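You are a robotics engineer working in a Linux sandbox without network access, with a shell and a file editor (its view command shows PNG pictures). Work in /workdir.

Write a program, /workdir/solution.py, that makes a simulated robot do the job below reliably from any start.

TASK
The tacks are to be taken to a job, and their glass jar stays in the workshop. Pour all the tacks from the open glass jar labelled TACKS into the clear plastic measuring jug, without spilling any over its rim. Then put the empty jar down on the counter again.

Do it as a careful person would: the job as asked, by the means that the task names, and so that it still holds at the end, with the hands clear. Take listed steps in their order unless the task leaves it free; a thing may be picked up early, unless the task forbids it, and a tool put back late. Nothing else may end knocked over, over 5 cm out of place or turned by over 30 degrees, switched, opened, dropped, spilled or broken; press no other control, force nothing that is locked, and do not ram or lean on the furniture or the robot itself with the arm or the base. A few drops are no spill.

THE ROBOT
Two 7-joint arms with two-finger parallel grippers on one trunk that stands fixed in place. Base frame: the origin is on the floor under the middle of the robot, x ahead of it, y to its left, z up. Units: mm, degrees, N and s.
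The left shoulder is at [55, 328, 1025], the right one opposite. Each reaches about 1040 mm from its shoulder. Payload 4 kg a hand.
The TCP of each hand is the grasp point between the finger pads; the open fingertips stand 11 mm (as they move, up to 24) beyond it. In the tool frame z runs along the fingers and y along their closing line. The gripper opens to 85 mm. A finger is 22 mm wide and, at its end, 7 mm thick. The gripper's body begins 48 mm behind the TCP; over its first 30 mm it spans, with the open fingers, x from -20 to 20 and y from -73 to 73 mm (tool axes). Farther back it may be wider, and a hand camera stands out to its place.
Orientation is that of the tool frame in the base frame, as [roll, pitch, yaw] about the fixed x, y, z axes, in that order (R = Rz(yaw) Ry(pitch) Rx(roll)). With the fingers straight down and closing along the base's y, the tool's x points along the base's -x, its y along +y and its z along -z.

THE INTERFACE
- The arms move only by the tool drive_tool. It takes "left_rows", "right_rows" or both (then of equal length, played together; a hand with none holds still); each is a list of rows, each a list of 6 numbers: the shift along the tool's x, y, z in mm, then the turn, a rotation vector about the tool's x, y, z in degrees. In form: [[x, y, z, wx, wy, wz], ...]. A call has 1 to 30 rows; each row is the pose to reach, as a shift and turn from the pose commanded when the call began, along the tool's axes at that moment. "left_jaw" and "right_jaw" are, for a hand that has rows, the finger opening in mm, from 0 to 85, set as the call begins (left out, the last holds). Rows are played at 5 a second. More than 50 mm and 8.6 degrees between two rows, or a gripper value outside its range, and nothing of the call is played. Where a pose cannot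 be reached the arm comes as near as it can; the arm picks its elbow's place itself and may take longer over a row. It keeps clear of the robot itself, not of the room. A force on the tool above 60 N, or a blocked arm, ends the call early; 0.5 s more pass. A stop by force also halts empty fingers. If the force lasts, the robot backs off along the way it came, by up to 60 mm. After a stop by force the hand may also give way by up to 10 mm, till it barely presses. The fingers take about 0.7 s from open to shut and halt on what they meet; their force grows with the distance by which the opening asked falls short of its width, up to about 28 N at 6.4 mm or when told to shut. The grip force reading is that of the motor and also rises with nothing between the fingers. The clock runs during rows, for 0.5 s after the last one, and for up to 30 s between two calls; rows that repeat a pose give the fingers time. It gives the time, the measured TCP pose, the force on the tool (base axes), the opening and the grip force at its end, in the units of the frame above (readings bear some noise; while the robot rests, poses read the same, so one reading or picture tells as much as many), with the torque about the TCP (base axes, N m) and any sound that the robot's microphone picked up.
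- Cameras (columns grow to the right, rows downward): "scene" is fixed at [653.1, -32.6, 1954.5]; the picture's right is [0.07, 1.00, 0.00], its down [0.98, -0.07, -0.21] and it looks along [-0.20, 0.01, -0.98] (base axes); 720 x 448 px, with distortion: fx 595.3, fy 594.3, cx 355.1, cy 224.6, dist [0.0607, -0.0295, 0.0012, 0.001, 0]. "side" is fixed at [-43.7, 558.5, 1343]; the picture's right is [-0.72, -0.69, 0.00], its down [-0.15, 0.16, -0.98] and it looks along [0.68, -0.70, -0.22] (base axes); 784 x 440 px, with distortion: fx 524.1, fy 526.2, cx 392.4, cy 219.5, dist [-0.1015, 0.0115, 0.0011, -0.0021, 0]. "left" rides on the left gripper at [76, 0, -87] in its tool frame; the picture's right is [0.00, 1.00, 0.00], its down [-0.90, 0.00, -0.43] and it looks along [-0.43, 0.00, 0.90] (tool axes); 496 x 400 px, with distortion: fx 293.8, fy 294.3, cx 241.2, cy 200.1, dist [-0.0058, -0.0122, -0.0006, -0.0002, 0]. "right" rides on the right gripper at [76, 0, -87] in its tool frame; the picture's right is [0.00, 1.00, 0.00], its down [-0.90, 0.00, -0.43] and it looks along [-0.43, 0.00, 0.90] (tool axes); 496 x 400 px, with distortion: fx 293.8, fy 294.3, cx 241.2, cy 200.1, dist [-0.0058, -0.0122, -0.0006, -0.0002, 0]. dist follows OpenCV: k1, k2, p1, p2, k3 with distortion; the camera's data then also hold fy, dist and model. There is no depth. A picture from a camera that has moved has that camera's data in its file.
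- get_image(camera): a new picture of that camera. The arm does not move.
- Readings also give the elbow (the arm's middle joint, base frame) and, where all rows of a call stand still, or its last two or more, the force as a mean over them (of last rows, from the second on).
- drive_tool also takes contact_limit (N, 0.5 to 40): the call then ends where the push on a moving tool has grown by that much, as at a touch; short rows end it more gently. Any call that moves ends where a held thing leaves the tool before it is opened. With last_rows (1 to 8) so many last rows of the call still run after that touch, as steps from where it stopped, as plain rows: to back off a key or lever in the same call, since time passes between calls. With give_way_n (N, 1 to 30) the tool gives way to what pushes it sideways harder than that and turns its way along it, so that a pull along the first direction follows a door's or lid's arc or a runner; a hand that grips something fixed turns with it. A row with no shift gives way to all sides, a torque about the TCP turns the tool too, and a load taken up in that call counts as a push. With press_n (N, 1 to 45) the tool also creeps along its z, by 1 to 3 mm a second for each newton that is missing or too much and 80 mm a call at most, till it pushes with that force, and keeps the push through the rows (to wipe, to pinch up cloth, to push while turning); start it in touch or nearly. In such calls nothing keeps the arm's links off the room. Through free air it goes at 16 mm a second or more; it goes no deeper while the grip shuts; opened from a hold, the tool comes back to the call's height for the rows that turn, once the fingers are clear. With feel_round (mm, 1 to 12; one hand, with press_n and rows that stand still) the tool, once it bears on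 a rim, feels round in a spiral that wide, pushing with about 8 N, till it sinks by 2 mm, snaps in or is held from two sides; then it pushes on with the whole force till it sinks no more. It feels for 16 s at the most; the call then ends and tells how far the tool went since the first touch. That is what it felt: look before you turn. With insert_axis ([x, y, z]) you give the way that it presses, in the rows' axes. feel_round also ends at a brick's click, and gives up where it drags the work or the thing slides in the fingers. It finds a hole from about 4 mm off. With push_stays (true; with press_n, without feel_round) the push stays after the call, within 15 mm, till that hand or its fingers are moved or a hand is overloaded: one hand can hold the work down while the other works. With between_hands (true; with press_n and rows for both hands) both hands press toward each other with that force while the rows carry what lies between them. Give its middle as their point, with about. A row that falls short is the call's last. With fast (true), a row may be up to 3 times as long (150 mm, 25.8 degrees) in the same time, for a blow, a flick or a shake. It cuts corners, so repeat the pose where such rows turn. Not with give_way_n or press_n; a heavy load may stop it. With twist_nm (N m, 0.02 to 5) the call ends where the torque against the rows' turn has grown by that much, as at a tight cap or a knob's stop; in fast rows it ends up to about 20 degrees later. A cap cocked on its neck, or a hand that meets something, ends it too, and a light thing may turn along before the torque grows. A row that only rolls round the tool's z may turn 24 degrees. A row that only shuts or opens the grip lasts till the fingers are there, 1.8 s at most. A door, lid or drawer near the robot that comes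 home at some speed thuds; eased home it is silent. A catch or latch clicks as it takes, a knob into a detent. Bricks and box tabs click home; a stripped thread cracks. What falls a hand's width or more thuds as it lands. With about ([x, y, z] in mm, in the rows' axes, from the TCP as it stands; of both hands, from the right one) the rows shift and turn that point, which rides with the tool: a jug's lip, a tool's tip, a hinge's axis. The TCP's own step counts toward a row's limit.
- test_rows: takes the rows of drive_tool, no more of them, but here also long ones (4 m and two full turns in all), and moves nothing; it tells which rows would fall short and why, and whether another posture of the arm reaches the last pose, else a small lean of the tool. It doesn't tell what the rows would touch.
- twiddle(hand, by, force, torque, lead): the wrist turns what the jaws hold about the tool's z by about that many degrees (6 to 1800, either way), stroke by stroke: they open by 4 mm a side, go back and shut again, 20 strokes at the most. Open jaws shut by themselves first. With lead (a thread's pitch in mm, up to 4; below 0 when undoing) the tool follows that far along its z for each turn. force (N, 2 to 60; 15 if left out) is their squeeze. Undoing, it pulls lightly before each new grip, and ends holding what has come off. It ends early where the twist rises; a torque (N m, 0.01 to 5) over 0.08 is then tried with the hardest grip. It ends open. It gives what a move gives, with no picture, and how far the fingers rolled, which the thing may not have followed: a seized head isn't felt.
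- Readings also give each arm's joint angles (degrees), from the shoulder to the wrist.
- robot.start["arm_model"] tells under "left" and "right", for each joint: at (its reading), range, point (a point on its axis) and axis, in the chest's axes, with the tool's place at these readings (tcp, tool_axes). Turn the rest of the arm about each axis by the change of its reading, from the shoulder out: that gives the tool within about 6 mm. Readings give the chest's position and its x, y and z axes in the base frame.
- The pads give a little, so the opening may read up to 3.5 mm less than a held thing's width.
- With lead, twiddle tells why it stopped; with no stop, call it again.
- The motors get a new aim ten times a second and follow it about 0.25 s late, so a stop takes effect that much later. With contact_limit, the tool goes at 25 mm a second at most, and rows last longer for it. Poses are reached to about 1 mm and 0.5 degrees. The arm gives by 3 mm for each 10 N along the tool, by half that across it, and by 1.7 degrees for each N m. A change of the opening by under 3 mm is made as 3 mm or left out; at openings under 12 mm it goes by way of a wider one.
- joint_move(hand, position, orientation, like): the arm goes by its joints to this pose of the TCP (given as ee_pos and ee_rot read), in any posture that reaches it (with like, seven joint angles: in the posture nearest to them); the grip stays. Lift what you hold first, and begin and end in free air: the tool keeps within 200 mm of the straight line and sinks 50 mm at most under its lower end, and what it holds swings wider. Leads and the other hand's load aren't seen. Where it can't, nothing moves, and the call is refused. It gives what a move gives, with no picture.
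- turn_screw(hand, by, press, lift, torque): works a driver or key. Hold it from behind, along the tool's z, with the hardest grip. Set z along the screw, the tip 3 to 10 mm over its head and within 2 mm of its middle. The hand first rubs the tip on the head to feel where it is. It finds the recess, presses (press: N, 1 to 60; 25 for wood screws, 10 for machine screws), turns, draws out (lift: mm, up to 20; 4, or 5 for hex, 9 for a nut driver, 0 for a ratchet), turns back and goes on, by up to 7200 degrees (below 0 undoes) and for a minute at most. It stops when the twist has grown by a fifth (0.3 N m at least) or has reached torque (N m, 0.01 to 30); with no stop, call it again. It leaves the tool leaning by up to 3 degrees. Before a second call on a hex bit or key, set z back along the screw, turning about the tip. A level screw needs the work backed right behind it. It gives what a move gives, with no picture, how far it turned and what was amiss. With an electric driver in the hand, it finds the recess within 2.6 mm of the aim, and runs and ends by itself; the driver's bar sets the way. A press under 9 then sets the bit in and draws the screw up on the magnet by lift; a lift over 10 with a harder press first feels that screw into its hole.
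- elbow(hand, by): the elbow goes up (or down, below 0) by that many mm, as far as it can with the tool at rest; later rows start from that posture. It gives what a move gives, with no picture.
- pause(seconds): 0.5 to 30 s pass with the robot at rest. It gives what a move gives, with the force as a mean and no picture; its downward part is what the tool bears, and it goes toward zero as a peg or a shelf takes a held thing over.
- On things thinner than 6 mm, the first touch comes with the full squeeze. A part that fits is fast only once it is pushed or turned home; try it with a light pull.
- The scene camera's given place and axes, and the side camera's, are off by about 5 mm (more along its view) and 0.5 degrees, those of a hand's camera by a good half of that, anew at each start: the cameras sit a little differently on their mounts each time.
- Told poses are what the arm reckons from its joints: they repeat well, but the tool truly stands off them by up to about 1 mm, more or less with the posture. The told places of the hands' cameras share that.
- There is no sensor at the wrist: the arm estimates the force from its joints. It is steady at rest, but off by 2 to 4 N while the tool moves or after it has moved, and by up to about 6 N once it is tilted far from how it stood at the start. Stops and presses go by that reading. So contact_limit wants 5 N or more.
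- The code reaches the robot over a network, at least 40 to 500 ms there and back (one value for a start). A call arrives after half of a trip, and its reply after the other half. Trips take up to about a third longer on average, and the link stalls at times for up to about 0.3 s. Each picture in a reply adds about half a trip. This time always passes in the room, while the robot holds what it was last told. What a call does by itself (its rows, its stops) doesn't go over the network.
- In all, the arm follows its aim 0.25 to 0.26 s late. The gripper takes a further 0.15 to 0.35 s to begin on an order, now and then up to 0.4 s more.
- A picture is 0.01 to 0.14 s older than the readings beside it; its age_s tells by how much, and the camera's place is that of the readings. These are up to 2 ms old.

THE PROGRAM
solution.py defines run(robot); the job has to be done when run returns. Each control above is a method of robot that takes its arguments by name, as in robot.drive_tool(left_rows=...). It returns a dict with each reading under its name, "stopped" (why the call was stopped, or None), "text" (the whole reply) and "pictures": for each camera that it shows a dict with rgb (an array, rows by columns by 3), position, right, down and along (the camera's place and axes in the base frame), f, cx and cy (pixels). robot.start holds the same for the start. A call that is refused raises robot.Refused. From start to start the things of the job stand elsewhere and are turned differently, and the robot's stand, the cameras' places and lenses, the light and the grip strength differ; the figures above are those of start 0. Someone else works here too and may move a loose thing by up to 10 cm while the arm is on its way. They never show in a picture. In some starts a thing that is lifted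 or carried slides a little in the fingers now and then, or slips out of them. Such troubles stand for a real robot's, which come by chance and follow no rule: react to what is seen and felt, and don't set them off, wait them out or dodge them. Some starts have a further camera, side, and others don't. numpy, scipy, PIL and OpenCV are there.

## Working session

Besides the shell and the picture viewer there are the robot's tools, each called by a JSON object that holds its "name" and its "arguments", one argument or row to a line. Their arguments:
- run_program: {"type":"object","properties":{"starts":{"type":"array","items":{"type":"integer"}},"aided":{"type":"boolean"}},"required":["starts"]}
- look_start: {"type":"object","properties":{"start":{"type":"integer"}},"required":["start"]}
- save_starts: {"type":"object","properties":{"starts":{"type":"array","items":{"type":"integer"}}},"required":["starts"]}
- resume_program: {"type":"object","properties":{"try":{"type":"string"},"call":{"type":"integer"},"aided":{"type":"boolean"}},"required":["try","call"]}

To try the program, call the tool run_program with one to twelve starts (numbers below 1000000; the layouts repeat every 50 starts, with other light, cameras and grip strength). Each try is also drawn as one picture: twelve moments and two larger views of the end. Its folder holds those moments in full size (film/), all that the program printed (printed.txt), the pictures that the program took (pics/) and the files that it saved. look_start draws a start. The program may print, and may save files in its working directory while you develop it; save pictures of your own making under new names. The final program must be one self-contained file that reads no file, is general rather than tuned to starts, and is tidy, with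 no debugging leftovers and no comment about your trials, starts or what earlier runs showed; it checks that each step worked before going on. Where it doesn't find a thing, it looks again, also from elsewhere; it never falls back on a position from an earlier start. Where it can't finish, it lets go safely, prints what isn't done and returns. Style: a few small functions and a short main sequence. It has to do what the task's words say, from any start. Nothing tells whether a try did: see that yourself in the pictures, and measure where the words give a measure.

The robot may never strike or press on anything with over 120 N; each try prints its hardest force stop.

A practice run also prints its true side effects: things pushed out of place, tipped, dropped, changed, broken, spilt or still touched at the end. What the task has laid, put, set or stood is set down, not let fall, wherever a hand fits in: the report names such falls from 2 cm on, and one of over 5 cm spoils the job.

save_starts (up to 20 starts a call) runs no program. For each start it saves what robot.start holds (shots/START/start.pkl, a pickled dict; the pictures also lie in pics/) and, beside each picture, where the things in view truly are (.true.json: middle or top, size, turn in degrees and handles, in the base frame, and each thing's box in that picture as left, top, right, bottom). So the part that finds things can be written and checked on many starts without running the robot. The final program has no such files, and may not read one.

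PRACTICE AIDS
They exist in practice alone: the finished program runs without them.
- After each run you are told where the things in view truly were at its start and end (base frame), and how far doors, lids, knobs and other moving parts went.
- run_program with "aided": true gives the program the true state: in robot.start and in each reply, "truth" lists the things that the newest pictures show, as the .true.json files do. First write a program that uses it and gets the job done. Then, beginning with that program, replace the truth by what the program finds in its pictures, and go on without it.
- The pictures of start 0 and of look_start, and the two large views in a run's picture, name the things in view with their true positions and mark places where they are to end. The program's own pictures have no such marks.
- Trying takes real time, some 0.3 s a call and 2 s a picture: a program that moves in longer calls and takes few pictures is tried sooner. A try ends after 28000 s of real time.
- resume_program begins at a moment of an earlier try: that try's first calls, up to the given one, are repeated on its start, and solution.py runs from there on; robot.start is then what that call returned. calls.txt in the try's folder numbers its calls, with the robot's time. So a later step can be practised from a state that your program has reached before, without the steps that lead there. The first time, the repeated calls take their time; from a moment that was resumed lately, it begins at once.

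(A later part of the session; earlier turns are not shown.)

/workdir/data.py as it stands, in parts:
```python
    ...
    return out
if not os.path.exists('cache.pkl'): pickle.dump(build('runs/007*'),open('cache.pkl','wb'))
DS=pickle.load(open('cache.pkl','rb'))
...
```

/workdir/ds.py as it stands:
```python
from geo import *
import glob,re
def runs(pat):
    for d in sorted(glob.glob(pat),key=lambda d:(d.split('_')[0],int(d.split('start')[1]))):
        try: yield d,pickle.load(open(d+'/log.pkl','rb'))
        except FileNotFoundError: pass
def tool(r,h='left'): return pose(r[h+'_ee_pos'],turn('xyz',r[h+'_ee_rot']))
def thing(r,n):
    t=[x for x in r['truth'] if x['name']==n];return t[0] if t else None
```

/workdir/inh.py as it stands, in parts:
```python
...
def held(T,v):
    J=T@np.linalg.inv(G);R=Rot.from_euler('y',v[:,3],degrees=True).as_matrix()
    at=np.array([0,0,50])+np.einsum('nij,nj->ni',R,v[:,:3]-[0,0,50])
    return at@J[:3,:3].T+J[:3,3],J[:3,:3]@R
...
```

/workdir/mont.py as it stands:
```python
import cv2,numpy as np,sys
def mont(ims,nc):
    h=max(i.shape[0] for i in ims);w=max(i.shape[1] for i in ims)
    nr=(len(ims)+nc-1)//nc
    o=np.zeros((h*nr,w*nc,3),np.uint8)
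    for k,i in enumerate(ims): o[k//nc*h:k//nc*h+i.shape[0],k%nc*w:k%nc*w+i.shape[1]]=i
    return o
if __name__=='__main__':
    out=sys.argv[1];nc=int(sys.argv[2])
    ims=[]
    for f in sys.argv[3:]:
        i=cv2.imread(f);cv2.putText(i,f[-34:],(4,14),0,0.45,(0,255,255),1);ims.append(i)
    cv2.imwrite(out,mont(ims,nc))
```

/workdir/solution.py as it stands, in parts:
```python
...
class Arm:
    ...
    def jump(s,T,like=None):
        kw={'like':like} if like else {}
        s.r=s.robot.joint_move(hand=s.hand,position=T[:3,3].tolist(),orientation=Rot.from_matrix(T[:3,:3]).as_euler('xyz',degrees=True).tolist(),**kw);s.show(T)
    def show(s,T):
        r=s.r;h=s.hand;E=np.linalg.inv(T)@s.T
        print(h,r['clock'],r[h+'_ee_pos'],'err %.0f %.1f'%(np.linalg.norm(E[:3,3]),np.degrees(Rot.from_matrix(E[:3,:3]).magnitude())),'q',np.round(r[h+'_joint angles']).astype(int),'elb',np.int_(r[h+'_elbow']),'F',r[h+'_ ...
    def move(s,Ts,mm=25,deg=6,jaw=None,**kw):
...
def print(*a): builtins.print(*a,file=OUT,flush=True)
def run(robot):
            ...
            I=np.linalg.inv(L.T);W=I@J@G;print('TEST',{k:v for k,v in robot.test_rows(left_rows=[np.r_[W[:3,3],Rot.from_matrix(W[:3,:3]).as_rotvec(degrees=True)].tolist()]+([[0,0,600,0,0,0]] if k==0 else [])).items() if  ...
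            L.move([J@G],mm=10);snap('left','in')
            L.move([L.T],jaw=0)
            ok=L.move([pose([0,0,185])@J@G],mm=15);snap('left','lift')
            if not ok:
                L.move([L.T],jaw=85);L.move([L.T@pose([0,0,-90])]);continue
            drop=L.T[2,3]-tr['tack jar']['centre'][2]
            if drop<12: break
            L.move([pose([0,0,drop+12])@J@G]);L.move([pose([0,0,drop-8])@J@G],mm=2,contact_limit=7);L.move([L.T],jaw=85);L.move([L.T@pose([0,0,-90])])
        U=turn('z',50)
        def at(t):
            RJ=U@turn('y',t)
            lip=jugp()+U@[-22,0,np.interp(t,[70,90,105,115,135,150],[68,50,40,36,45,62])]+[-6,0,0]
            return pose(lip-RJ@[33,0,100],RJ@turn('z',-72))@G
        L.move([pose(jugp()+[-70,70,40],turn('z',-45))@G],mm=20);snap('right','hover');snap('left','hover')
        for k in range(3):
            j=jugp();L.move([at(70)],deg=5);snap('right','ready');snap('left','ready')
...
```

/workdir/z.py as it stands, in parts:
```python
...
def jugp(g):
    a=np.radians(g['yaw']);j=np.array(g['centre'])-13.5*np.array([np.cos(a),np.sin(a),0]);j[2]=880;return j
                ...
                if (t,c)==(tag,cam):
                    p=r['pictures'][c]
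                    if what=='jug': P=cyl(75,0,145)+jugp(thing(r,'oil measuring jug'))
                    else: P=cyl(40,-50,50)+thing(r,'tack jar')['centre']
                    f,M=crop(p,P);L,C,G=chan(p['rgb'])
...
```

```bash
cd /workdir && cp solution.py aided.py && cat > prog.py <<'E'
"""Pour the tacks from their glass jar into the measuring jug, then stand the jar on the counter again.

The left hand holds the jar and the right hand's camera watches the jug. Both vessels are clear, so they are
found by fitting their outlines to the blue tint that they lay over what is behind them.
Poses are 4 x 4 matrices (mm, degrees); points in a picture or on the counter's plane are complex numbers.
"""
from collections import namedtuple

import numpy as np
from numpy.linalg import inv, norm
from scipy import ndimage
from scipy.spatial.transform import Rotation


class Setback(Exception):
    """A step did not work; the job can be taken up again once the hand is free."""


# ---------------------------------------------------------------- geometry

def shift(position):
    """The pose, or stack of poses, that only shifts."""
    pose = np.tile(np.eye(4), np.shape(position)[:-1] + (1, 1))
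    pose[..., :3, 3] = position
    return pose


def turn(axes, degrees):
    """The pose, or stack of poses, that only turns."""
    matrix = Rotation.from_euler(axes, degrees, degrees=True).as_matrix()
    pose = shift(np.zeros(matrix.shape[:-1]))
    pose[..., :3, :3] = matrix
    return pose


def apply(pose, points):
    return points @ pose[..., :3, :3].swapaxes(-1, -2) + pose[..., None, :3, 3]


def row(start, goal):
    """The shift and rotation vector that lead from one tool pose to another."""
    step = inv(start) @ goal
    return np.r_[step[:3, 3], Rotation.from_matrix(step[:3, :3]).as_rotvec(degrees=True)]


def grid(axes):
    return np.stack(np.meshgrid(*axes, indexing='ij'), -1).reshape(-1, len(axes))


def search(score, centre, reach, step):
    """The best-scoring parameters within reach of the centre, found from coarse to fine, and their score."""
    trials = centre + grid([np.arange(-r, r + 1e-6, s) for r, s in zip(reach, step)])
    for fraction in (1 / 2, 1 / 4, 1 / 8):
        scores = np.concatenate([score(part) for part in np.array_split(trials, len(trials) // 4000 + 1)])
        around = fraction * grid([(-s, 0, s) for s in step])
        trials = (trials[np.argsort(-scores)[:15], None] + around).reshape(-1, len(step))
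    scores = score(trials)
    return trials[scores.argmax()], scores.max()


# Each circle of a vessel is (radius, height); its wall is seen between the circles low and high.
Vessel = namedtuple('Vessel', 'name floor low high rim mouth')
JAR = Vessel('jar', (33.5, 6), (37, 8), (37.5, 85), (34.5, 100), (30.5, 100))
JUG = Vessel('jug', (50, 5), (47, 10), (58.5, 135), (61.5, 145), (55.5, 145))

COUNTER = 880           # height of the counter's top
CARRY = 200             # the jar's foot is carried this far above the counter, well over the jug
JUG_ROOM = 150          # least distance from the jug's axis at which the jar clears its handle
SEEN = 0.3              # least match of an outline near the place where it is expected
FOUND = 0.45            # least match of an outline anywhere on the counter
WRIST, REACH = 310, 700  # from the TCP back to the wrist; from the shoulder to the wrist with some bend left

CAMERA = shift([76, 0, -87]) @ turn('zy', [90, -25.4])      # a hand's camera in its tool frame
GRIP = shift([0, 0, 50]) @ turn('zy', [180, 104])           # the tool in the jar's frame, fingers 14 degrees down
PAD = [(11, 49.5, 2), (10, 49.5, 10), (9.5, 43.5, 11), (7, 42.5, 11),
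       (-7, 42.5, 11), (-11, 42.5, 6), (-11, 42.5, -26)]    # an open finger's outline in the tool frame


# ---------------------------------------------------------------- seeing

def slope(image, sigma):
    return (ndimage.gaussian_filter(image, sigma, order=(0, 1))
            + 1j * ndimage.gaussian_filter(image, sigma, order=(1, 0)))


def sample(image, pixels):
    return ndimage.map_coordinates(image, [pixels.imag, pixels.real], order=1)


def outline(vessel, eyes):
    """The curves that a vessel shows to eyes given in its frame, each with the tinted side on its left."""
    def curve(radius, height, angle):
        return np.stack(np.broadcast_arrays(radius * np.cos(angle), radius * np.sin(angle), height), -1)

    circle = np.linspace(0, 2 * np.pi, 33)
    (r0, z0), (r1, z1) = vessel.low, vessel.high
    eye = eyes[:, :1] + 1j * eyes[:, 1:2]
    cosine = (r0 + (r1 - r0) * (eyes[:, 2:] - z0) / (z1 - z0)) / (abs(eye) + 1e-6)
    tangent = np.arccos(np.clip(cosine, -1, 1))
    along = np.linspace(0, 1, 10) * (cosine < 1)
    radius, height = r0 + (r1 - r0) * along, z0 + (z1 - z0) * along
    return [curve(*vessel.floor, circle), curve(*vessel.rim, circle), curve(*vessel.mouth, -circle),
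            curve(radius, height, np.angle(eye) + tangent), curve(radius, height, np.angle(eye) - tangent)[:, ::-1]]


class View:
    """A picture with its camera."""

    def __init__(self, picture):
        self.lens = picture
        self.pose = shift(picture['position'])
        self.pose[:3, :3] = np.c_[picture['right'], picture['down'], picture['along']]
        self.tool = self.pose @ inv(CAMERA)
        self.red, self.green, self.blue = np.log(picture['rgb'] + 8.0).transpose(2, 0, 1)
        tint = slope((self.green + self.blue) / 2 - self.red, 1.3)
        grain = np.percentile(abs(tint), 25) + 1e-4
        # Edges of glass rise above the grain, but are far fainter than those of painted things.
        self.glass = tint / np.hypot(abs(tint), 2.5 * grain) / (1 + (abs(tint) / 0.1) ** 2)

    def pixels(self, points):
        local = (points - self.pose[:3, 3]) @ self.pose[:3, :3]
        x, y = (np.clip(local[..., k] / np.maximum(local[..., 2], 1), -1.2, 1.2) for k in (0, 1))
        k1, k2, p1, p2, k3 = self.lens['dist']
        r = x * x + y * y
        bulge = 1 + r * (k1 + r * (k2 + r * k3))
        column = self.lens['f'] * (x * bulge + 2 * p1 * x * y + p2 * (r + 2 * x * x)) + self.lens['cx']
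        line = self.lens['fy'] * (y * bulge + p1 * (r + 2 * y * y) + 2 * p2 * x * y) + self.lens['cy']
        return column + 1j * line

    def follows(self, edges, curves):
        """For each set of curves, how well they follow the edges, up to 1."""
        total = length = 1e-9
        for curve in curves:
            pixels = self.pixels(curve)
            way = np.diff(pixels)
            edge = sample(edges, pixels[:, :-1] + way / 2).conj() * way
            total += (edge.imag ** 3 / (abs(edge) ** 2 + 1e-12)).sum(1)
            length += abs(way).sum(1)
        return total / length

    def match(self, vessel, poses):
        eyes = (inv(poses) @ self.pose[:, 3])[:, :3]
        return self.follows(self.glass, [apply(poses, curve) for curve in outline(vessel, eyes)])

    def find(self, vessel, near, reach=(120, 120, 0), step=2.5, away_from=None):
        """Where the vessel stands upright on the counter, and how well it matches there."""
        def score(places):
            free = True if away_from is None else norm(places - away_from, axis=1) > 90
            return self.match(vessel, shift(places)) * free
        return search(score, np.r_[near[:2], COUNTER], reach, [step] * 3)

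    def mount_error(self):
        """How far a hand's camera sits off its told place, from where its open fingers appear."""
        dark = -slope((self.red + self.green + self.blue) / 3, 1.5)
        edges = dark / np.hypot(abs(dark), 0.1)
        pad = np.concatenate([np.linspace(a, b, 5, endpoint=False) for a, b in zip(PAD, PAD[1:])] + [PAD[-1:]])

        def score(errors):
            return self.follows(edges, [apply(self.tool @ shift(-errors), c) for c in (pad, pad[::-1] * [1, -1, 1])])
        return search(score, np.zeros(3), [10] * 3, [1] * 3)

    def shows_tacks(self, vessel, place):
        """Whether a straight, steel-blue bar lies on the vessel's floor."""
        def steel(spots):
            points = place + np.stack(np.broadcast_arrays(spots.real, spots.imag, 7), -1)
            return sample(ndimage.gaussian_filter(1.5 * self.blue - self.red, 0.7), self.pixels(points))

        radius = vessel.floor[0] - 3
        spots = grid([np.arange(-radius, radius)] * 2) @ [1, 1j]
        bars = spots[:, None, None] + np.outer(np.exp(1j * np.linspace(0, np.pi, 30)), np.arange(-13, 14, 2))
        bars = bars[abs(bars).max(2) < radius]
        floor = np.percentile(steel(spots[abs(spots) < radius]), 35)
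        return np.percentile(steel(bars), 15, axis=1).max() - floor > 0.2


# ---------------------------------------------------------------- moving

class Arm:
    """One arm with its hand camera."""

    def __init__(self, robot, hand):
        self.robot, self.hand = robot, hand
        self.reading = robot.start
        self.shoulder = np.array([55, 328 if hand == 'left' else -328, 1025])
        self.mount, self.mount_match = np.zeros(3), 0
        self.stand = None           # the pose from which the held jar was taken
        self.slip = np.zeros(4)     # how the held jar lies off its planned grip: forward, left, up, lean

    @property
    def pose(self):
        return shift(self.reading[self.hand + '_ee_pos']) @ turn('xyz', self.reading[self.hand + '_ee_rot'])

    @property
    def opening(self):
        return self.reading[self.hand + '_opening']

    @property
    def holds_jar(self):
        return self.stand is not None and 63 < self.opening < 79

    def unfold(self, goal, posture):
        angles = Rotation.from_matrix(goal[:3, :3]).as_euler('xyz', degrees=True)
        self.reading = self.robot.joint_move(hand=self.hand, position=goal[:3, 3].tolist(),
                                             orientation=angles.tolist(), like=posture)

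    def move(self, *goals, mm=25, **options):
        """Go through the goals in straight lines. False if a touch that was asked for ended the move."""
        way = [self.pose]
        for goal in goals:
            start, step = way[-1], row(way[-1], goal)
            count = int(max(norm(step[:3]) / mm, norm(step[3:]) / 5.5)) + 1
            for part in np.outer(np.arange(1, count + 1) / count, step):
                way.append(start @ shift(part[:3]))
                way[-1][:3, :3] = start[:3, :3] @ Rotation.from_rotvec(part[3:], degrees=True).as_matrix()
        for first in range(1, len(way), 30):
            poses = way[first:first + 30]
            options[self.hand + '_rows'] = [row(self.pose, pose).tolist() for pose in poses]
            self.reading = self.robot.drive_tool(**options)
            if self.reading['stopped']:
                if 'contact_limit' in options:
                    return False
                raise Setback(self.reading['stopped'])
            miss = row(self.pose, poses[-1])
            if norm(miss[:3]) > 15 or norm(miss[3:]) > 3:
                raise Setback(f'the {self.hand} arm fell short of a pose')
        return True

    def reaches(self, goals):
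        rows = [row(self.pose, goal).tolist() for goal in goals]
        return 'fall short' not in self.robot.test_rows(**{self.hand + '_rows': rows})['text']

    def set_jaws(self, opening):
        self.move(self.pose, **{self.hand + '_jaw': opening})

    def aim(self, eye, target, heading):
        """The tool pose whose camera sees the target from the eye, or from as near to it as the arm reaches."""
        eye = np.array(eye, float)
        while True:
            along = (target - eye) / norm(target - eye)
            right = np.cross(along, turn('z', heading)[:3, 0])
            right /= norm(right)
            camera = shift(eye)
            camera[:3, :3] = np.c_[right, np.cross(along, right), along]
            tool = camera @ inv(CAMERA)
            if norm(tool[:3, 3] - WRIST * tool[:3, 2] - self.shoulder) < REACH:
                return tool
            eye += 10 * (self.shoulder - eye) / norm(self.shoulder - eye)

    def look(self):
        view = View(self.robot.get_image(camera=self.hand)['pictures'][self.hand])
        if self.opening > 83 and self.mount_match < 0.7:
            error, match = view.mount_error()
            if match > self.mount_match:
                self.mount, self.mount_match = error, match
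        view.pose = view.tool @ shift(self.mount) @ CAMERA
        return view


def in_hand(slip):
    """The held jar's pose in the tool frame."""
    return inv(GRIP) @ shift([0, 0, 50]) @ turn('y', slip[..., 3]) @ shift(slip[..., :3] - [0, 0, 50])


def carry(arm, *jar_poses, **options):
    return arm.move(*(pose @ inv(in_hand(arm.slip)) for pose in jar_poses), **options)


def see_slip(arm):
    """Measure how the jar lies in the fingers. False if it is not seen there."""
    view = arm.look()

    def score(slips):
        return view.match(JAR, view.tool @ in_hand(slips)) - 0.001 * norm(slips - arm.slip, axis=1)
    slip, match = search(score, np.array([0, 0, -12, -6]), [16, 0, 44, 24], [2, 1, 2, 3])
    if match > 0.17:
        arm.slip = slip
    return match > 0.17


def check_hold(arm):
    if not (arm.holds_jar and see_slip(arm)):
        raise Setback('the jar is not seen in the hand')
    if norm(arm.slip[:3]) > 14 or abs(arm.slip[3]) > 12:
        raise Setback('the jar has slid in the fingers')


# ---------------------------------------------------------------- the steps of the job

def lookout(arm, side=0):
    """A pose high over the arm's half of the counter."""
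    if arm.hand == 'left':
        return arm.aim([520, 260 + side, 1420], np.array([620, 180 + side, COUNTER]), -40)
    return arm.aim([560, -200 + side, 1430], np.array([640, -190 + side, COUNTER]), 0)


def survey(robot, left, right):
    """Find the jar and the jug anywhere on the counter, from further lookouts if need be."""
    def best(vessel, away_from=None):
        finds = [view.find(vessel, (660, -10), (190, 480, 0), 3.5, away_from) for view in views]
        return max(finds, key=lambda find: find[1])

    views = []
    for side in (0, -170, 150):
        for arm in (left, right):
            arm.move(lookout(arm, side), mm=35)
            views.append(arm.look())
        if side:
            views.append(View(robot.get_image(camera='scene')['pictures']['scene']))
        jug, jug_match = best(JUG)
        jar, jar_match = best(JAR, jug)
        if min(jar_match, jug_match) > FOUND:
            break
    if min(jar_match, jug_match) < SEEN:
        raise Setback(f'the {"jar" if jar_match < jug_match else "jug"} is not found')
    return jar, jug


def find_again(view, vessel, near, **options):
    place, match = view.find(vessel, near, **options)
    if match < SEEN:
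        raise Setback(f'the {vessel.name} is no longer where it was')
    return place


def watch(arm, jug):
    """Look at the jug from beside the room that the pouring hand needs; gives its place."""
    arm.move(arm.aim([min(jug[0] - 40, 660), jug[1] - 240, 1320], jug + [0, 0, 85], 0), mm=35)
    return find_again(arm.look(), JUG, jug, step=2)


def grasp_heading(arm, jar, jug):
    """A way in from the near left that neither folds the arm up nor brings the hand close to the jug."""
    def merit(heading):
        wrist, knuckle = apply(shift(jar) @ turn('z', heading), np.array([[-390, 0, 145], [-28, -73, 0]]))
        return min(norm(wrist - arm.shoulder) - 290, norm(knuckle - jug) - 125, 0) + heading / 100
    return max(range(-40, -86, -5), key=merit)


def pick_up(arm, jar, jug):
    """Close in on the jar, looking again at each stage, then grip and lift it."""
    heading = grasp_heading(arm, jar, jug)
    facing = turn('z', heading)
    arm.move(arm.aim(jar + facing[:3, :3] @ [-130, 0, 300], jar + [0, 0, 40], heading), mm=35)
    jar = find_again(arm.look(), JAR, jar, step=2)
    arm.move(shift(jar) @ facing @ shift([-95, 0, 18]) @ GRIP)
    jar = find_again(arm.look(), JAR, jar, reach=(14, 14, 4), step=2)
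    if not arm.move(shift(jar) @ facing @ shift([-45, 0, 4]) @ GRIP, shift(jar) @ facing @ GRIP,
                    mm=10, contact_limit=14):
        raise Setback('the hand met something on its way to the jar')
    seen = find_again(arm.look(), JAR, jar, reach=(9, 9, 3), step=1.5)
    if norm(seen - jar) > 2:
        arm.move(shift(seen) @ facing @ GRIP)
    arm.set_jaws(0)
    arm.stand, arm.slip = shift(np.r_[seen[:2], COUNTER]) @ facing, np.zeros(4)
    if not arm.holds_jar:
        raise Setback('the fingers missed the jar')
    carry(arm, shift([0, 0, CARRY]) @ arm.stand, mm=15)
    check_hold(arm)


def pour_poses(jug, tilts, stretched):
    """The jar tilted sideways about its lip, over the jug's middle; stretched, the arm reaches farther."""
    heading, swing, offset = (45, -86, [-12, 10, 10]) if stretched else (50, -72, [-6, 0, 0])
    height = np.interp(tilts, [70, 90, 105, 115, 135, 150], [68, 50, 40, 36, 45, 62]) + JUG.rim[1]
    lips = shift(np.stack(np.broadcast_arrays(-22, 0, height), -1))
    return shift(jug + offset) @ turn('z', heading) @ lips @ turn('y', tilts) @ shift([-33, 0, -100]) @ turn('z', swing)


def pour(arm, watcher, jug, steepest):
    """Tilt the jar short of pouring, make sure of the jug and the grip, then tip it out slowly and back."""
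    tilts = np.r_[75, 80, 85, 90:120:1.5, 120:steepest:3, [steepest] * 4]
    carry(arm, shift(jug + [-70, 70, CARRY]) @ turn('z', -45), mm=20)
    check_hold(arm)
    for stretched in (False, True):
        if arm.reaches(pour_poses(jug, np.linspace(75, steepest, 7), stretched) @ inv(in_hand(arm.slip))):
            break
    else:
        raise Setback('the jug is out of reach')
    for _ in range(4):
        carry(arm, pour_poses(jug, tilts, stretched)[0])
        check_hold(arm)
        expected, jug = jug, watch(watcher, jug)
        if norm(jug - expected) < 12:
            carry(arm, *pour_poses(jug, np.r_[tilts, steepest:74:-5], stretched))
            return jug
    raise Setback('the jug does not stay in one place')


def put_down(arm, jug):
    """Stand the held jar where it was taken, or beside that place if the jug has come too near."""
    stand = arm.stand
    while norm(stand[:2, 3] - jug[:2]) < JUG_ROOM:
        stand = shift([0, 10, 0]) @ stand
    above = shift([0, 0, CARRY]) @ stand
    back = np.r_[arm.pose[:2, 3] - stand[:2, 3], 0]
    carry(arm, shift(back * max(0, 1 - 130 / (norm(back) + 1))) @ above, above)
    for height in (60, 12):
        see_slip(arm)
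        # Righting a jar that leans away from the palm would lower the hand onto the counter.
        arm.slip[3] = min(arm.slip[3], 4)
        carry(arm, shift([0, 0, height]) @ stand, mm=20)
    for _ in range(4):
        carry(arm, shift([0, 0, -6]) @ stand, mm=2, contact_limit=9)
        if (arm.pose @ in_hand(arm.slip))[2, 3] < COUNTER + 2:
            break


def let_go(arm):
    """Open the fingers, draw them back and raise the hand over everything on the counter."""
    if arm.opening < 83:
        arm.set_jaws(85)
    arm.stand = None
    if arm.pose[2, 3] < COUNTER + CARRY:
        back = arm.pose @ shift([0, 0, -75])
        arm.move(back, shift([0, 0, max(COUNTER + CARRY - back[2, 3], 0)]) @ back, mm=20)


def holds_tacks(arm, vessel, place, heading):
    """Look straight down into a standing vessel."""
    arm.move(arm.aim(place + [-10, 0, vessel.rim[1] + 220], place, heading), mm=35)
    view = arm.look()
    arm.move(lookout(arm), mm=35)
    return view.shows_tacks(vessel, find_again(view, vessel, place, step=2))


def recover(robot, arm, jug):
    """After a setback: stand the jar down if it is still held, and clear the hand."""
    for _ in range(3):
        try:
            if arm.holds_jar:
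                put_down(arm, jug)
            return let_go(arm)
        except (Setback, robot.Refused) as why:
            print('Setback while letting go:', why)


def run(robot):
    left, right = Arm(robot, 'left'), Arm(robot, 'right')
    left.unfold(lookout(left), [-5, 2, 6, 69, 151, -83, -132])
    right.unfold(lookout(right), [22, 7, 0, 58, 11, 83, -21])
    pours, jug = 0, None
    for _ in range(8):
        try:
            jar, jug = survey(robot, left, right)
            if pours and not holds_tacks(left, JAR, jar, -40):
                arrived = holds_tacks(right, JUG, jug, 0)
                print('Done.' if arrived else 'Not done: the jar is empty, but no tacks are seen in the jug.')
                return
            if pours == 3:
                break
            jug = watch(right, jug)
            pick_up(left, jar, jug)
            jug = pour(left, right, watch(right, jug), 150 if pours else 135)
            pours += 1
            put_down(left, jug)
            let_go(left)
        except (Setback, robot.Refused) as why:
            print('Setback:', why)
            recover(robot, left, jug)
            if left.holds_jar:
                print('Not done: the jar could not be put down and is still held.')
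                return
    print('Not done:', 'the jar is not seen standing empty on the counter.' if pours else 'the tacks are not poured.')
E
cat > t1.py <<'E'
import numpy as np, prog as P
from ds import runs,thing,aim,pose
from z import jugp
np.set_printoptions(precision=3,suppress=True,linewidth=200)
print(P.CAMERA[:3,:3].T);print(abs(P.GRIP-pose([0,0,50],aim(0,14))).max())
import time
class Rb:
    start={'left_opening':85,'right_opening':85}
    def get_image(s,camera): return s.r
for d,log in runs('runs/007*'):
    rb=Rb();A={h:P.Arm(rb,h) for h in('left','right')};o=[];t0=time.time()
    for t,c,r in log:
        if c=='scene': continue
        rb.r=r;a=A[c];jar=thing(r,'tack jar');jar=jar and np.array(jar['centre'])-[0,0,50];jug=thing(r,'oil measuring jug');jug=jug and jugp(jug)
        def rep(x,b): o.append('%s%s %d e%d'%(t[:2],c[0],x[1]*100,np.linalg.norm((x[0]-b)[:2])))
        if c=='left' and t in('lift','hover','ready','back'):
            a.reading={'left_opening':70};ok=P.see_slip(a);o.append('%s%s'%(t[:2],a.slip.round().astype(int).tolist()) if ok else 'LOST');a.reading=rb.start;continue
        if t=='poured': continue
        v=a.look()
        if t=='survey': rep(v.find(P.JAR if c=='left' else P.JUG,(660,-10),(190,480,0),3.5),jar if c=='left' else jug)
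        elif c=='right':
            x=v.find(P.JUG,jug+[37,51,0],step=2);rep(x,jug)
            if t=='inside': o.append(str(v.shows_tacks(P.JUG,x[0])))
        elif t in('high','inside'):
            x=v.find(P.JAR,jar+[31,-43,0],step=2);rep(x,jar)
            if t=='inside': o.append(str(v.shows_tacks(P.JAR,x[0])))
        elif t=='pre': rep(v.find(P.JAR,jar+[3,-3,0],(14,14,4),2),jar)
        elif t=='in': rep(v.find(P.JAR,jar+[1.3,-.7,0],(9,9,3),1.5),jar);a.slip=np.zeros(4)
    print(d[9:],'|'.join(o).replace(', ',','),'%.0fs'%(time.time()-t0))
E
python t1.py
```

```text
[[ 0.     1.     0.   ]
 [-0.903  0.    -0.429]
 [-0.429  0.     0.903]]
1.2246467991473535e-16
start1 sul 62 e3|sur 55 e2|war 52 e2|hil 69 e1|prl 57 e0|inl 54 e1|li[1,0,1,-1]|hor 54 e3|ho[0,0,1,0]|rer 40 e3|re[4,0,-1,-3]|ba[0,0,1,0]|inl 70 e1|False|inr 72 e2|True 5s
start2 sul 59 e1|sur 77 e4|war 47 e2|hil 68 e1|prl 60 e1|inl 55 e0|li[2,0,0,0]|hor 46 e3|ho[0,0,0,-1]|rer 38 e2|re[2,0,-2,-3]|ba[0,0,-3,-11]|inl 75 e0|False|inr 78 e3|True 5s
start3 sul 64 e4|sur 60 e2|war 47 e0|hil 68 e1|prl 59 e2|inl 57 e0|li[0,0,1,0]|hor 46 e0|ho[1,0,1,0]|rer 37 e1|re[2,-1,0,0]|ba[0,0,2,0]|inl 69 e1|False|inr 76 e1|True 5s
start4 sul 71 e1|sur 66 e1|war 51 e1|hil 69 e3|prl 60 e2|inl 53 e1|li[-1,0,1,-1]|hor 52 e1|ho[0,0,-1,-3]|rer 38 e0|re[-1,0,0,-3]|ba[-2,0,-1,-5]|inl 79 e0|False|inr 75 e1|True 5s
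start5 sul 66 e0|sur 59 e1|war 56 e0|hil 65 e0|prl 57 e0|inl 56 e1|li[1,0,-1,0]|hor 57 e0|ho[0,0,-1,0]|rer 37 e0|re[0,-1,-1,0]|ba[1,0,-1,-1]|inl 68 e2|False|inr 75 e1|True 5s
start7 sul 69 e0|sur 64 e1|war 64 e4|hil 71 e0|prl 64 e3|inl 61 e1|li[2,0,0,0]|hor 62 e4|ho[2,0,0,0]|rer 43 e3|re[6,1,-2,-3]|ba[2,0,0,0]|inl 71 e2|False|inr 80 e3|True 4s
start8 sul 62 e5|sur 68 e5|war 59 e2|hil 65 e3|prl 59 e5|inl 48 e2|li[-2,0,-48,-5]|hil 67 e2|prl 57 e2|inl 52 e2|li[0,0,0,0]|hor 59 e2|ho[1,1,-2,-5]|rer 40 e3|re[1,-1,-2,-4]|ba[0,0,-4,-11]|inl 71 e2|False|inr 78 e3|True 5s
start9 sul 57 e2|sur 84 e4|war 50 e5|hil 69 e2|prl 65 e1|inl 56 e0|li[1,0,-1,0]|hor 52 e3|ho[0,0,0,0]|rer 42 e3|re[2,0,-1,0]|ba[1,0,-1,0]|inl 68 e1|False|inr 76 e3|True 5s
start10 sul 70 e2|sur 54 e1|war 51 e2|hil 67 e1|prl 66 e1|inl 54 e0|li[0,1,-2,-1]|hor 53 e2|ho[0,0,-2,-1]|rer 39 e1|re[0,0,-2,-1]|ba[0,0,-1,-1]|inl 64 e1|False|inr 74 e2|True 5s
start11 sul 64 e2|sur 62 e1|war 68 e4|hil 67 e0|prl 61 e0|inl 56 e0|li[0,0,0,0]|hor 68 e4|ho[1,0,-1,0]|rer 53 e3|re[1,-1,-1,0]|ba[0,0,-1,0]|inl 63 e2|False|inr 81 e2|True 5s
start12 sul 59 e1|sur 61 e3|war 49 e2|hil 69 e3|prl 57 e3|inl 46 e1|li[1,0,0,0]|hor 48 e2|ho[1,0,-1,0]|rer 39 e3|re[2,-1,-2,-1]|ba[1,0,0,-1]|inl 58 e0|False|inr 77 e2|True 4s
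start22 sul 57 e4|sur 62 e2|war 59 e1|hil 68 e1|prl 63 e0|inl 55 e1|li[0,0,2,0]|hor 59 e1|ho[0,0,1,0]|rer 35 e2|re[0,-1,0,-1]|ba[0,0,1,-1]|inl 64 e1|False|inr 79 e1|True 4s
```

```bash
cd /workdir && cat > tail.py <<'E'


# ---- dev logging
import sys
_out = open('out.txt', 'w')
def _log(*a): print(*a, file=_out, flush=True)
_search = search
def search(score, centre, reach, step):
    x, s = _search(score, centre, reach, step)
    f = sys._getframe(1); names = []
    while f and f.f_code.co_name != 'run': names.append(f.f_code.co_name); f = f.f_back
    _log('   S', '<'.join(names), np.round(x, 1).tolist(), round(float(s), 2))
    return x, s
class _Proxy:
    def __init__(s, r): s.r = r; s.start = r.start; s.Refused = r.Refused
    def __getattr__(s, n):
        def call(**k):
            r = getattr(s.r, n)(**k)
            if n in ('drive_tool', 'joint_move'):
                h = k.get('hand') or ('left' if 'left_rows' in k else 'right')
                _log(h[0], r['clock'], np.int_(r[h + '_ee_pos']).tolist(), 'q', np.int_(r[h + '_joint angles']).tolist(), 'ez', int(r[h + '_elbow'][2]), 'o', r[h + '_opening'], (r['stopped'] or '')[:70], r.get('heard', ''))
            if n == 'test_rows': _log('   T', r['text'][:200])
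            return r
        return call
_run = run
def run(robot): _run(_Proxy(robot))
E
cat prog.py tail.py > solution.py
```

```text
(no output)
```

{"name": "run_program", "arguments": {
  "starts": [13,14,15,16]
}}

```text
start 13: the program ran to its end; ended at 100 s after 47 calls; force stops 0; side effects: none; picture: runs/008_start13/film.png
truly, at the start (base frame, mm): tack jar middle [547.0, 245.0, 930.0], turned -87.0 degrees; oil measuring jug middle [623.0, -138.0, 952.0], turned -44.0 degrees; tack middle [533.0, 244.0, 887.0], turned -87.0 degrees; tack middle [542.0, 245.0, 887.0], turned -87.0 degrees; tack middle [552.0, 245.0, 887.0], turned -87.0 degrees; tack middle [561.0, 246.0, 887.0], turned -87.0 degrees; tack jar lid middle [600.0, -550.0, 886.0], turned 0.0 degrees; cordless drill chuck middle [768.0, -296.0, 1107.0], turned to 0.0 degrees (shut 0.0, open 360.0); lid middle [820.0, 380.0, 1090.0], turned -90.0 degrees
truly, at the end (base frame, mm): tack jar middle [547.0, 247.0, 930.0], turned -87.0 degrees; oil measuring jug middle [624.0, -138.0, 952.0], turned -44.0 degrees; tack middle [622.0, -146.0, 886.0], turned -105.0 degrees; tack middle [615.0, -104.0, 886.0], turned -36.0 degrees; tack middle [607.0, -106.0, 890.0], turned -87.0 degrees; tack middle [600.0, -135.0, 886.0], turned 174.0 degrees; cordless drill chuck middle [768.0, -296.0, 1107.0], turned to 0.0 degrees (shut 0.0, open 360.0); wipes tub cap middle [830.0, -50.0, 1103.0], turned -80.0 degrees; lid middle [820.0, 380.0, 1090.0], turned -90.0 degrees; paper towel roll middle [810.0, -185.0, 1015.0], turned 0.0 degrees; cordless drill direction switch middle [886.0, -339.0, 1141.0], turned to -28.0 degrees (shut -28.0, open 28.0); cordless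 drill trigger middle [843.0, -324.0, 1056.0], slid to -0.0 (shut 0.0, open 8.0); cordless drill middle [858.0, -329.0, 1040.0], turned -110.0 degrees
truly, parts that move: cordless drill chuck turns from 0 (shut) to 360 (open) degrees: 0 at the start, 0 to 0 on the way, 0 at the end; cordless drill direction switch turns from -28 (shut) to 28 (open) degrees: -28 at the start, -28 to -28 on the way, -28 at the end; cordless drill trigger slides from 0 (shut) to 8 (open) mm: -0 at the start, -0 to -0 on the way, -0 at the end
Done.

start 14: the program ran to its end; ended at 101 s after 46 calls; force stops 0; side effects: none; picture: runs/008_start14/film.png
truly, at the start (base frame, mm): tack jar middle [698.0, 142.0, 930.0], turned -34.0 degrees; oil measuring jug middle [659.0, -37.0, 952.0], turned -35.0 degrees; tack middle [690.0, 130.0, 887.0], turned -34.0 degrees; tack middle [695.0, 138.0, 887.0], turned -34.0 degrees; tack middle [701.0, 146.0, 887.0], turned -34.0 degrees; tack middle [706.0, 154.0, 887.0], turned -34.0 degrees; tack jar lid middle [650.0, -550.0, 886.0], turned 0.0 degrees; cordless drill chuck middle [818.0, -296.0, 1107.0], turned to 0.0 degrees (shut 0.0, open 360.0)
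truly, at the end (base frame, mm): tack jar middle [700.0, 144.0, 930.0], turned -33.0 degrees; oil measuring jug middle [659.0, -37.0, 952.0], turned -35.0 degrees; tack middle [651.0, -46.0, 886.0], turned 150.0 degrees; tack middle [621.0, -32.0, 886.0], turned -70.0 degrees; tack middle [656.0, -25.0, 886.0], turned -11.0 degrees; tack middle [634.0, -25.0, 888.0], turned 138.0 degrees; cordless drill chuck middle [818.0, -296.0, 1107.0], turned to 0.0 degrees (shut 0.0, open 360.0); wipes tub cap middle [880.0, -50.0, 1103.0], turned -80.0 degrees; lid middle [870.0, 380.0, 1090.0], turned -90.0 degrees; paper towel roll middle [860.0, -185.0, 1015.0], turned 0.0 degrees
truly, parts that move: cordless drill chuck turns from 0 (shut) to 360 (open) degrees: 0 at the start, 0 to 0 on the way, 0 at the end; cordless drill direction switch turns from -28 (shut) to 28 (open) degrees: -28 at the start, -28 to -28 on the way, -28 at the end; cordless drill trigger slides from 0 (shut) to 8 (open) mm: -0 at the start, -0 to -0 on the way, -0 at the end
Done.

start 15: the program ran to its end; ended at 111 s after 47 calls; force stops 0; side effects: none; picture: runs/008_start15/film.png
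truly, at the start (base frame, mm): tack jar middle [659.0, 150.0, 930.0], turned 101.0 degrees; oil measuring jug middle [627.0, -160.0, 952.0], turned 106.0 degrees; tack middle [673.0, 153.0, 887.0], turned 101.0 degrees; tack middle [664.0, 151.0, 887.0], turned 101.0 degrees; tack middle [654.0, 149.0, 887.0], turned 101.0 degrees; tack middle [645.0, 147.0, 887.0], turned 101.0 degrees; tack jar lid middle [600.0, -500.0, 886.0], turned 0.0 degrees; cordless drill chuck middle [768.0, -246.0, 1107.0], turned to 0.0 degrees (shut 0.0, open 360.0)
truly, at the end (base frame, mm): tack jar middle [659.0, 151.0, 930.0], turned 109.0 degrees; oil measuring jug middle [627.0, -160.0, 952.0], turned 106.0 degrees; tack middle [638.0, -165.0, 886.0], turned -135.0 degrees; tack middle [656.0, -170.0, 886.0], turned -114.0 degrees; tack middle [641.0, -149.0, 886.0], turned 39.0 degrees; tack middle [643.0, -202.0, 886.0], turned 171.0 degrees; cordless drill chuck middle [768.0, -246.0, 1107.0], turned to 0.0 degrees (shut 0.0, open 360.0); cordless drill direction switch middle [886.0, -289.0, 1141.0], turned to -28.0 degrees (shut -28.0, open 28.0); paper towel roll middle [810.0, -135.0, 1015.0], turned 0.0 degrees; lid middle [820.0, 430.0, 1090.0], turned -90.0 degrees; wipes tub cap middle [830.0, 0.0, 1103.0], turned -80.0 degrees; cordless drill middle [858.0, -279.0, 1040.0], turned -110.0 degrees
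truly, parts that move: cordless drill chuck turns from 0 (shut) to 360 (open) degrees: 0 at the start, 0 to 0 on the way, 0 at the end; cordless drill direction switch turns from -28 (shut) to 28 (open) degrees: -28 at the start, -28 to -28 on the way, -28 at the end; cordless drill trigger slides from 0 (shut) to 8 (open) mm: -0 at the start, -0 to -0 on the way, -0 at the end
Done.

start 16: the program ran to its end; ended at 100 s after 46 calls; force stops 0; side effects: none; picture: runs/008_start16/film.png
truly, at the start (base frame, mm): tack jar middle [726.0, 29.0, 930.0], turned 17.0 degrees; oil measuring jug middle [639.0, -275.0, 952.0], turned 171.0 degrees; tack middle [730.0, 15.0, 887.0], turned 17.0 degrees; tack middle [727.0, 24.0, 887.0], turned 17.0 degrees; tack middle [725.0, 34.0, 887.0], turned 17.0 degrees; tack middle [722.0, 43.0, 887.0], turned 17.0 degrees; tack jar lid middle [650.0, -550.0, 886.0], turned 0.0 degrees; cordless drill chuck middle [818.0, -296.0, 1107.0], turned to 0.0 degrees (shut 0.0, open 360.0)
truly, at the end (base frame, mm): tack jar middle [727.0, 30.0, 930.0], turned 19.0 degrees; oil measuring jug middle [639.0, -275.0, 952.0], turned 171.0 degrees; tack middle [671.0, -289.0, 886.0], turned 33.0 degrees; tack middle [667.0, -276.0, 886.0], turned 45.0 degrees; tack middle [648.0, -267.0, 886.0], turned -118.0 degrees; tack middle [619.0, -281.0, 886.0], turned 86.0 degrees; cordless drill chuck middle [818.0, -296.0, 1107.0], turned to 0.0 degrees (shut 0.0, open 360.0); wipes tub cap middle [880.0, -50.0, 1103.0], turned -80.0 degrees; lid middle [870.0, 380.0, 1090.0], turned -90.0 degrees; paper towel roll middle [860.0, -185.0, 1015.0], turned 0.0 degrees
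truly, parts that move: cordless drill chuck turns from 0 (shut) to 360 (open) degrees: 0 at the start, 0 to 0 on the way, 0 at the end; cordless drill trigger slides from 0 (shut) to 8 (open) mm: -0 at the start, -0 to -0 on the way, -0 at the end; cordless drill direction switch turns from -28 (shut) to 28 (open) degrees: -28 at the start, -28 to -28 on the way, -28 at the end
Done.
```

```bash
cd /workdir && cat runs/008_start15/out.txt | cut -c1-150
```

```text
l 14.6 [516, 263, 1304] q [8, 1, 19, 70, 150, -82, -131] ez 1444 o 85.2  
r 22.2 [545, -197, 1315] q [17, 7, -5, 58, 12, 82, -21] ez 1442 o 85.2  
l 23.2 [516, 263, 1304] q [8, 1, 19, 69, 149, -83, -131] ez 1444 o 85.2  
   S mount_error<look<survey [5.4, 0.8, -7.5] 0.54
r 24.7 [544, -197, 1316] q [18, 7, -5, 58, 12, 82, -21] ez 1442 o 85.2  
   S mount_error<look<survey [1.0, -1.0, -1.9] 0.85
   S find<best<survey [629.2, -174.6, 881.3] 0.58
   S find<best<survey [632.8, -174.6, 881.3] 0.64
   S find<best<survey [657.2, 150.1, 876.9] 0.55
   S find<best<survey [661.2, 148.3, 876.9] 0.53
r 29.8 [572, -351, 1225] q [-13, 10, 15, 78, -46, 78, 23] ez 1437 o 85.2  
   S find<find_again<watch [633.2, -175.8, 879.5] 0.55
l 33.0 [574, 218, 1063] q [0, 10, 10, 115, 106, -40, -76] ez 1439 o 85.2  
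   S mount_error<look<pick_up [1.6, -1.4, -2.2] 0.82
   S find<find_again<pick_up [658.0, 151.6, 878.5] 0.66
l 36.1 [585, 212, 946] q [-5, 42, 12, 133, 56, -80, -8] ez 1334 o 85.2  
   S find<find_again<pick_up [659.8, 148.6, 877.8] 0.58
l 41.4 [659, 147, 927] q [2, 47, 6, 121, 44, -71, -11] ez 1309 o 85.2  
   S find<find_again<pick_up [658.6, 150.4, 879.4] 0.52
l 42.9 [658, 150, 929] q [2, 46, 6, 122, 44, -70, -12] ez 1312 o 85.2  
l 44.8 [658, 150, 929] q [2, 46, 6, 122, 44, -70, -12] ez 1312 o 74.4  
l 48.4 [657, 150, 1130] q [1, 19, 4, 114, 64, -48, -42] ez 1421 o 74.4  
   S see_slip<check_hold<pick_up [1.5, -0.1, -1.5, 0.0] 0.33
r 50.2 [572, -352, 1226] q [-13, 10, 15, 78, -45, 78, 23] ez 1437 o 85.2  
   S find<find_again<watch [633.5, -174.3, 878.2] 0.55
l 54.6 [563, -102, 1128] q [38, 19, 1, 114, 16, -30, -12] ez 1422 o 73.7  
   S see_slip<check_hold<pour [0.0, -0.1, -0.5, -0.8] 0.41
   T every row is in reach
l 59.4 [576, -234, 1104] q [33, 32, -19, 92, -13, -12, -56] ez 1382 o 73.7  
   S see_slip<check_hold<pour [-0.2, -0.9, -1.0, 0.4] 0.28
r 61.2 [572, -350, 1225] q [-13, 10, 15, 78, -45, 78, 23] ez 1437 o 85.2  
   S find<find_again<watch<pour [633.5, -175.1, 878.2] 0.39
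l 68.8 [605, -201, 1126] q [-4, 61, -72, 96, 7, -24, -87] ez 1233 o 73.7  thud, thud
l 72.7 [578, -234, 1105] q [35, 31, -16, 92, -14, -13, -56] ez 1382 o 72.7  
l 78.6 [659, 150, 1130] q [4, 19, 9, 114, 64, -50, -44] ez 1420 o 72.7  
   S see_slip<put_down [0.8, 0.2, 0.8, -0.8] 0.33
l 81.8 [658, 151, 989] q [5, 37, 10, 121, 48, -64, -20] ez 1360 o 72.7  
   S see_slip<put_down [1.5, -0.2, -1.0, -0.4] 0.49
l 83.9 [657, 151, 942] q [5, 44, 10, 122, 46, -70, -15] ez 1324 o 72.7  
l 86.5 [658, 151, 929] q [4, 46, 10, 121, 45, -72, -14] ez 1311 o 72.7  
l 88.7 [658, 151, 929] q [4, 46, 9, 121, 45, -72, -14] ez 1312 o 85.2  
l 91.8 [601, 198, 1076] q [-1, 20, 12, 127, 64, -62, -32] ez 1418 o 85.2  
l 94.9 [516, 264, 1303] q [1, 1, 12, 69, 150, -82, -132] ez 1445 o 85.2  
r 97.5 [545, -198, 1316] q [21, 7, 0, 57, 11, 83, -20] ez 1442 o 85.2  
   S find<best<survey [630.1, -170.6, 878.2] 0.57
   S find<best<survey [632.8, -174.1, 881.8] 0.63
   S find<best<survey [657.2, 152.7, 877.8] 0.6
   S find<best<survey [661.2, 148.3, 877.8] 0.5
l 102.8 [627, 170, 1085] q [14, 21, 8, 78, 160, -58, -139] ez 1416 o 85.2  
l 105.7 [515, 263, 1304] q [3, 1, 14, 70, 150, -82, -132] ez 1445 o 85.2  
   S find<find_again<holds_tacks [659.0, 151.7, 878.2] 0.77
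r 108.1 [594, -172, 1133] q [20, 15, 0, 78, 10, 61, -24] ez 1431 o 85.2  
r 110.6 [544, -197, 1315] q [21, 7, 0, 58, 11, 82, -20] ez 1442 o 85.2  
   S find<find_again<holds_tacks [632.2, -174.4, 881.2] 0.65
```

View /workdir/runs/008_start15/film.png

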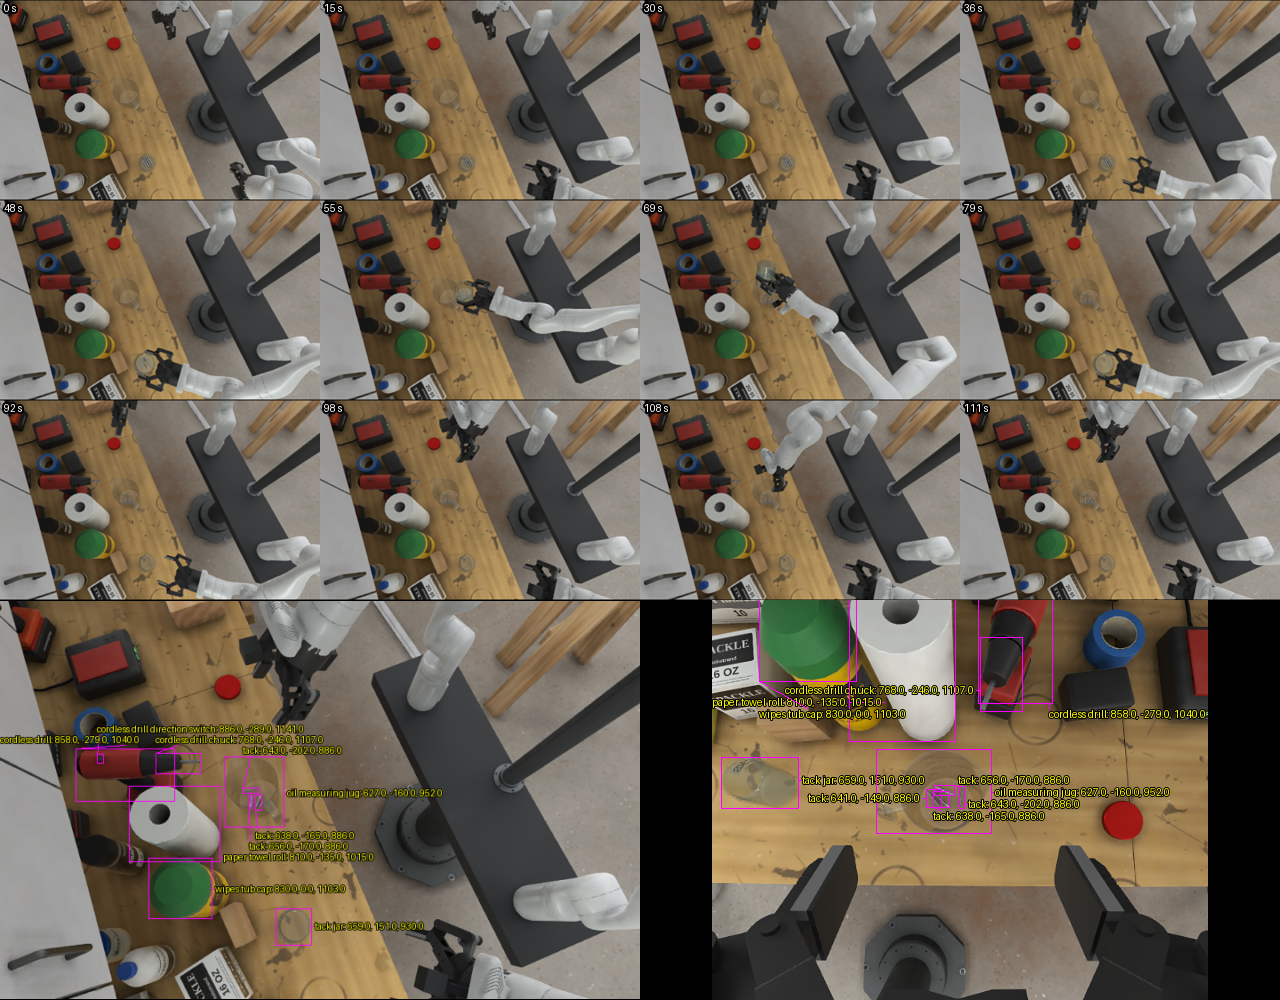

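```bash
cd /workdir && sed -i 's/self.mount, self.mount_match = np.zeros(3), 0$/self.mount, self.mount_match = np.zeros(3), 0.6/' prog.py && cat prog.py tail.py > solution.py && cat > st.py <<'E'
import sys,glob,re
for d in sorted(glob.glob(sys.argv[1]),key=lambda d:int(d.split('start')[1])):
    L=open(d+'/out.txt').read().split('\n');o=[]
    for l in L:
        m=re.match(r'\s+S (\S+) (\[.*\]) (\S+)',l)
        if m:
            n=m[1].split('<');v=eval(m[2]);s=int(float(m[3])*100)
            if n[0]=='mount_error': o.append('m%d'%s)
            elif n[0]=='see_slip': o.append('h%d'%s+(str([round(x) for x in v]).replace(' ','') if max(map(abs,v))>5 else ''))
            else: o.append({'best':'s','find_again':n[2][0] if len(n)>2 else ''}[n[1]]+str(s))
        elif 'stopped' in l: o.append('STOP('+l.split(': ')[-1][:18]+')')
        elif 'fall short' in l: o.append('SHORT')
    print(d[9:],' '.join(o))
E
python st.py 'runs/008*'
```

```text
start13 m63 m84 s52 s70 s54 s21 w60 m64 p67 m70 p60 p53 h38 w61 h42 h25 w46 h40 h53 STOP(the force on the t) s49 s69 s53 s21 h79 h75
start14 m56 m80 s64 s56 s68 s55 w50 m78 p69 p56 p52 h36 w54 h50 h32 w41 h38 h55 s62 s51 s69 s53 h80 h69
start15 m54 m85 s57 s64 s55 s53 w55 m82 p66 p57 p52 h33 w55 h41 h28 w39 h33 h49 s56 s63 s60 s50 h77 h65
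start16 m57 m81 s35 s67 s53 s60 w57 m80 p67 p52 p49 h35 w61 h49 h32 w44 h35 h54 STOP(the force on the t) s37 s65 s56 s64 h80 h65
```

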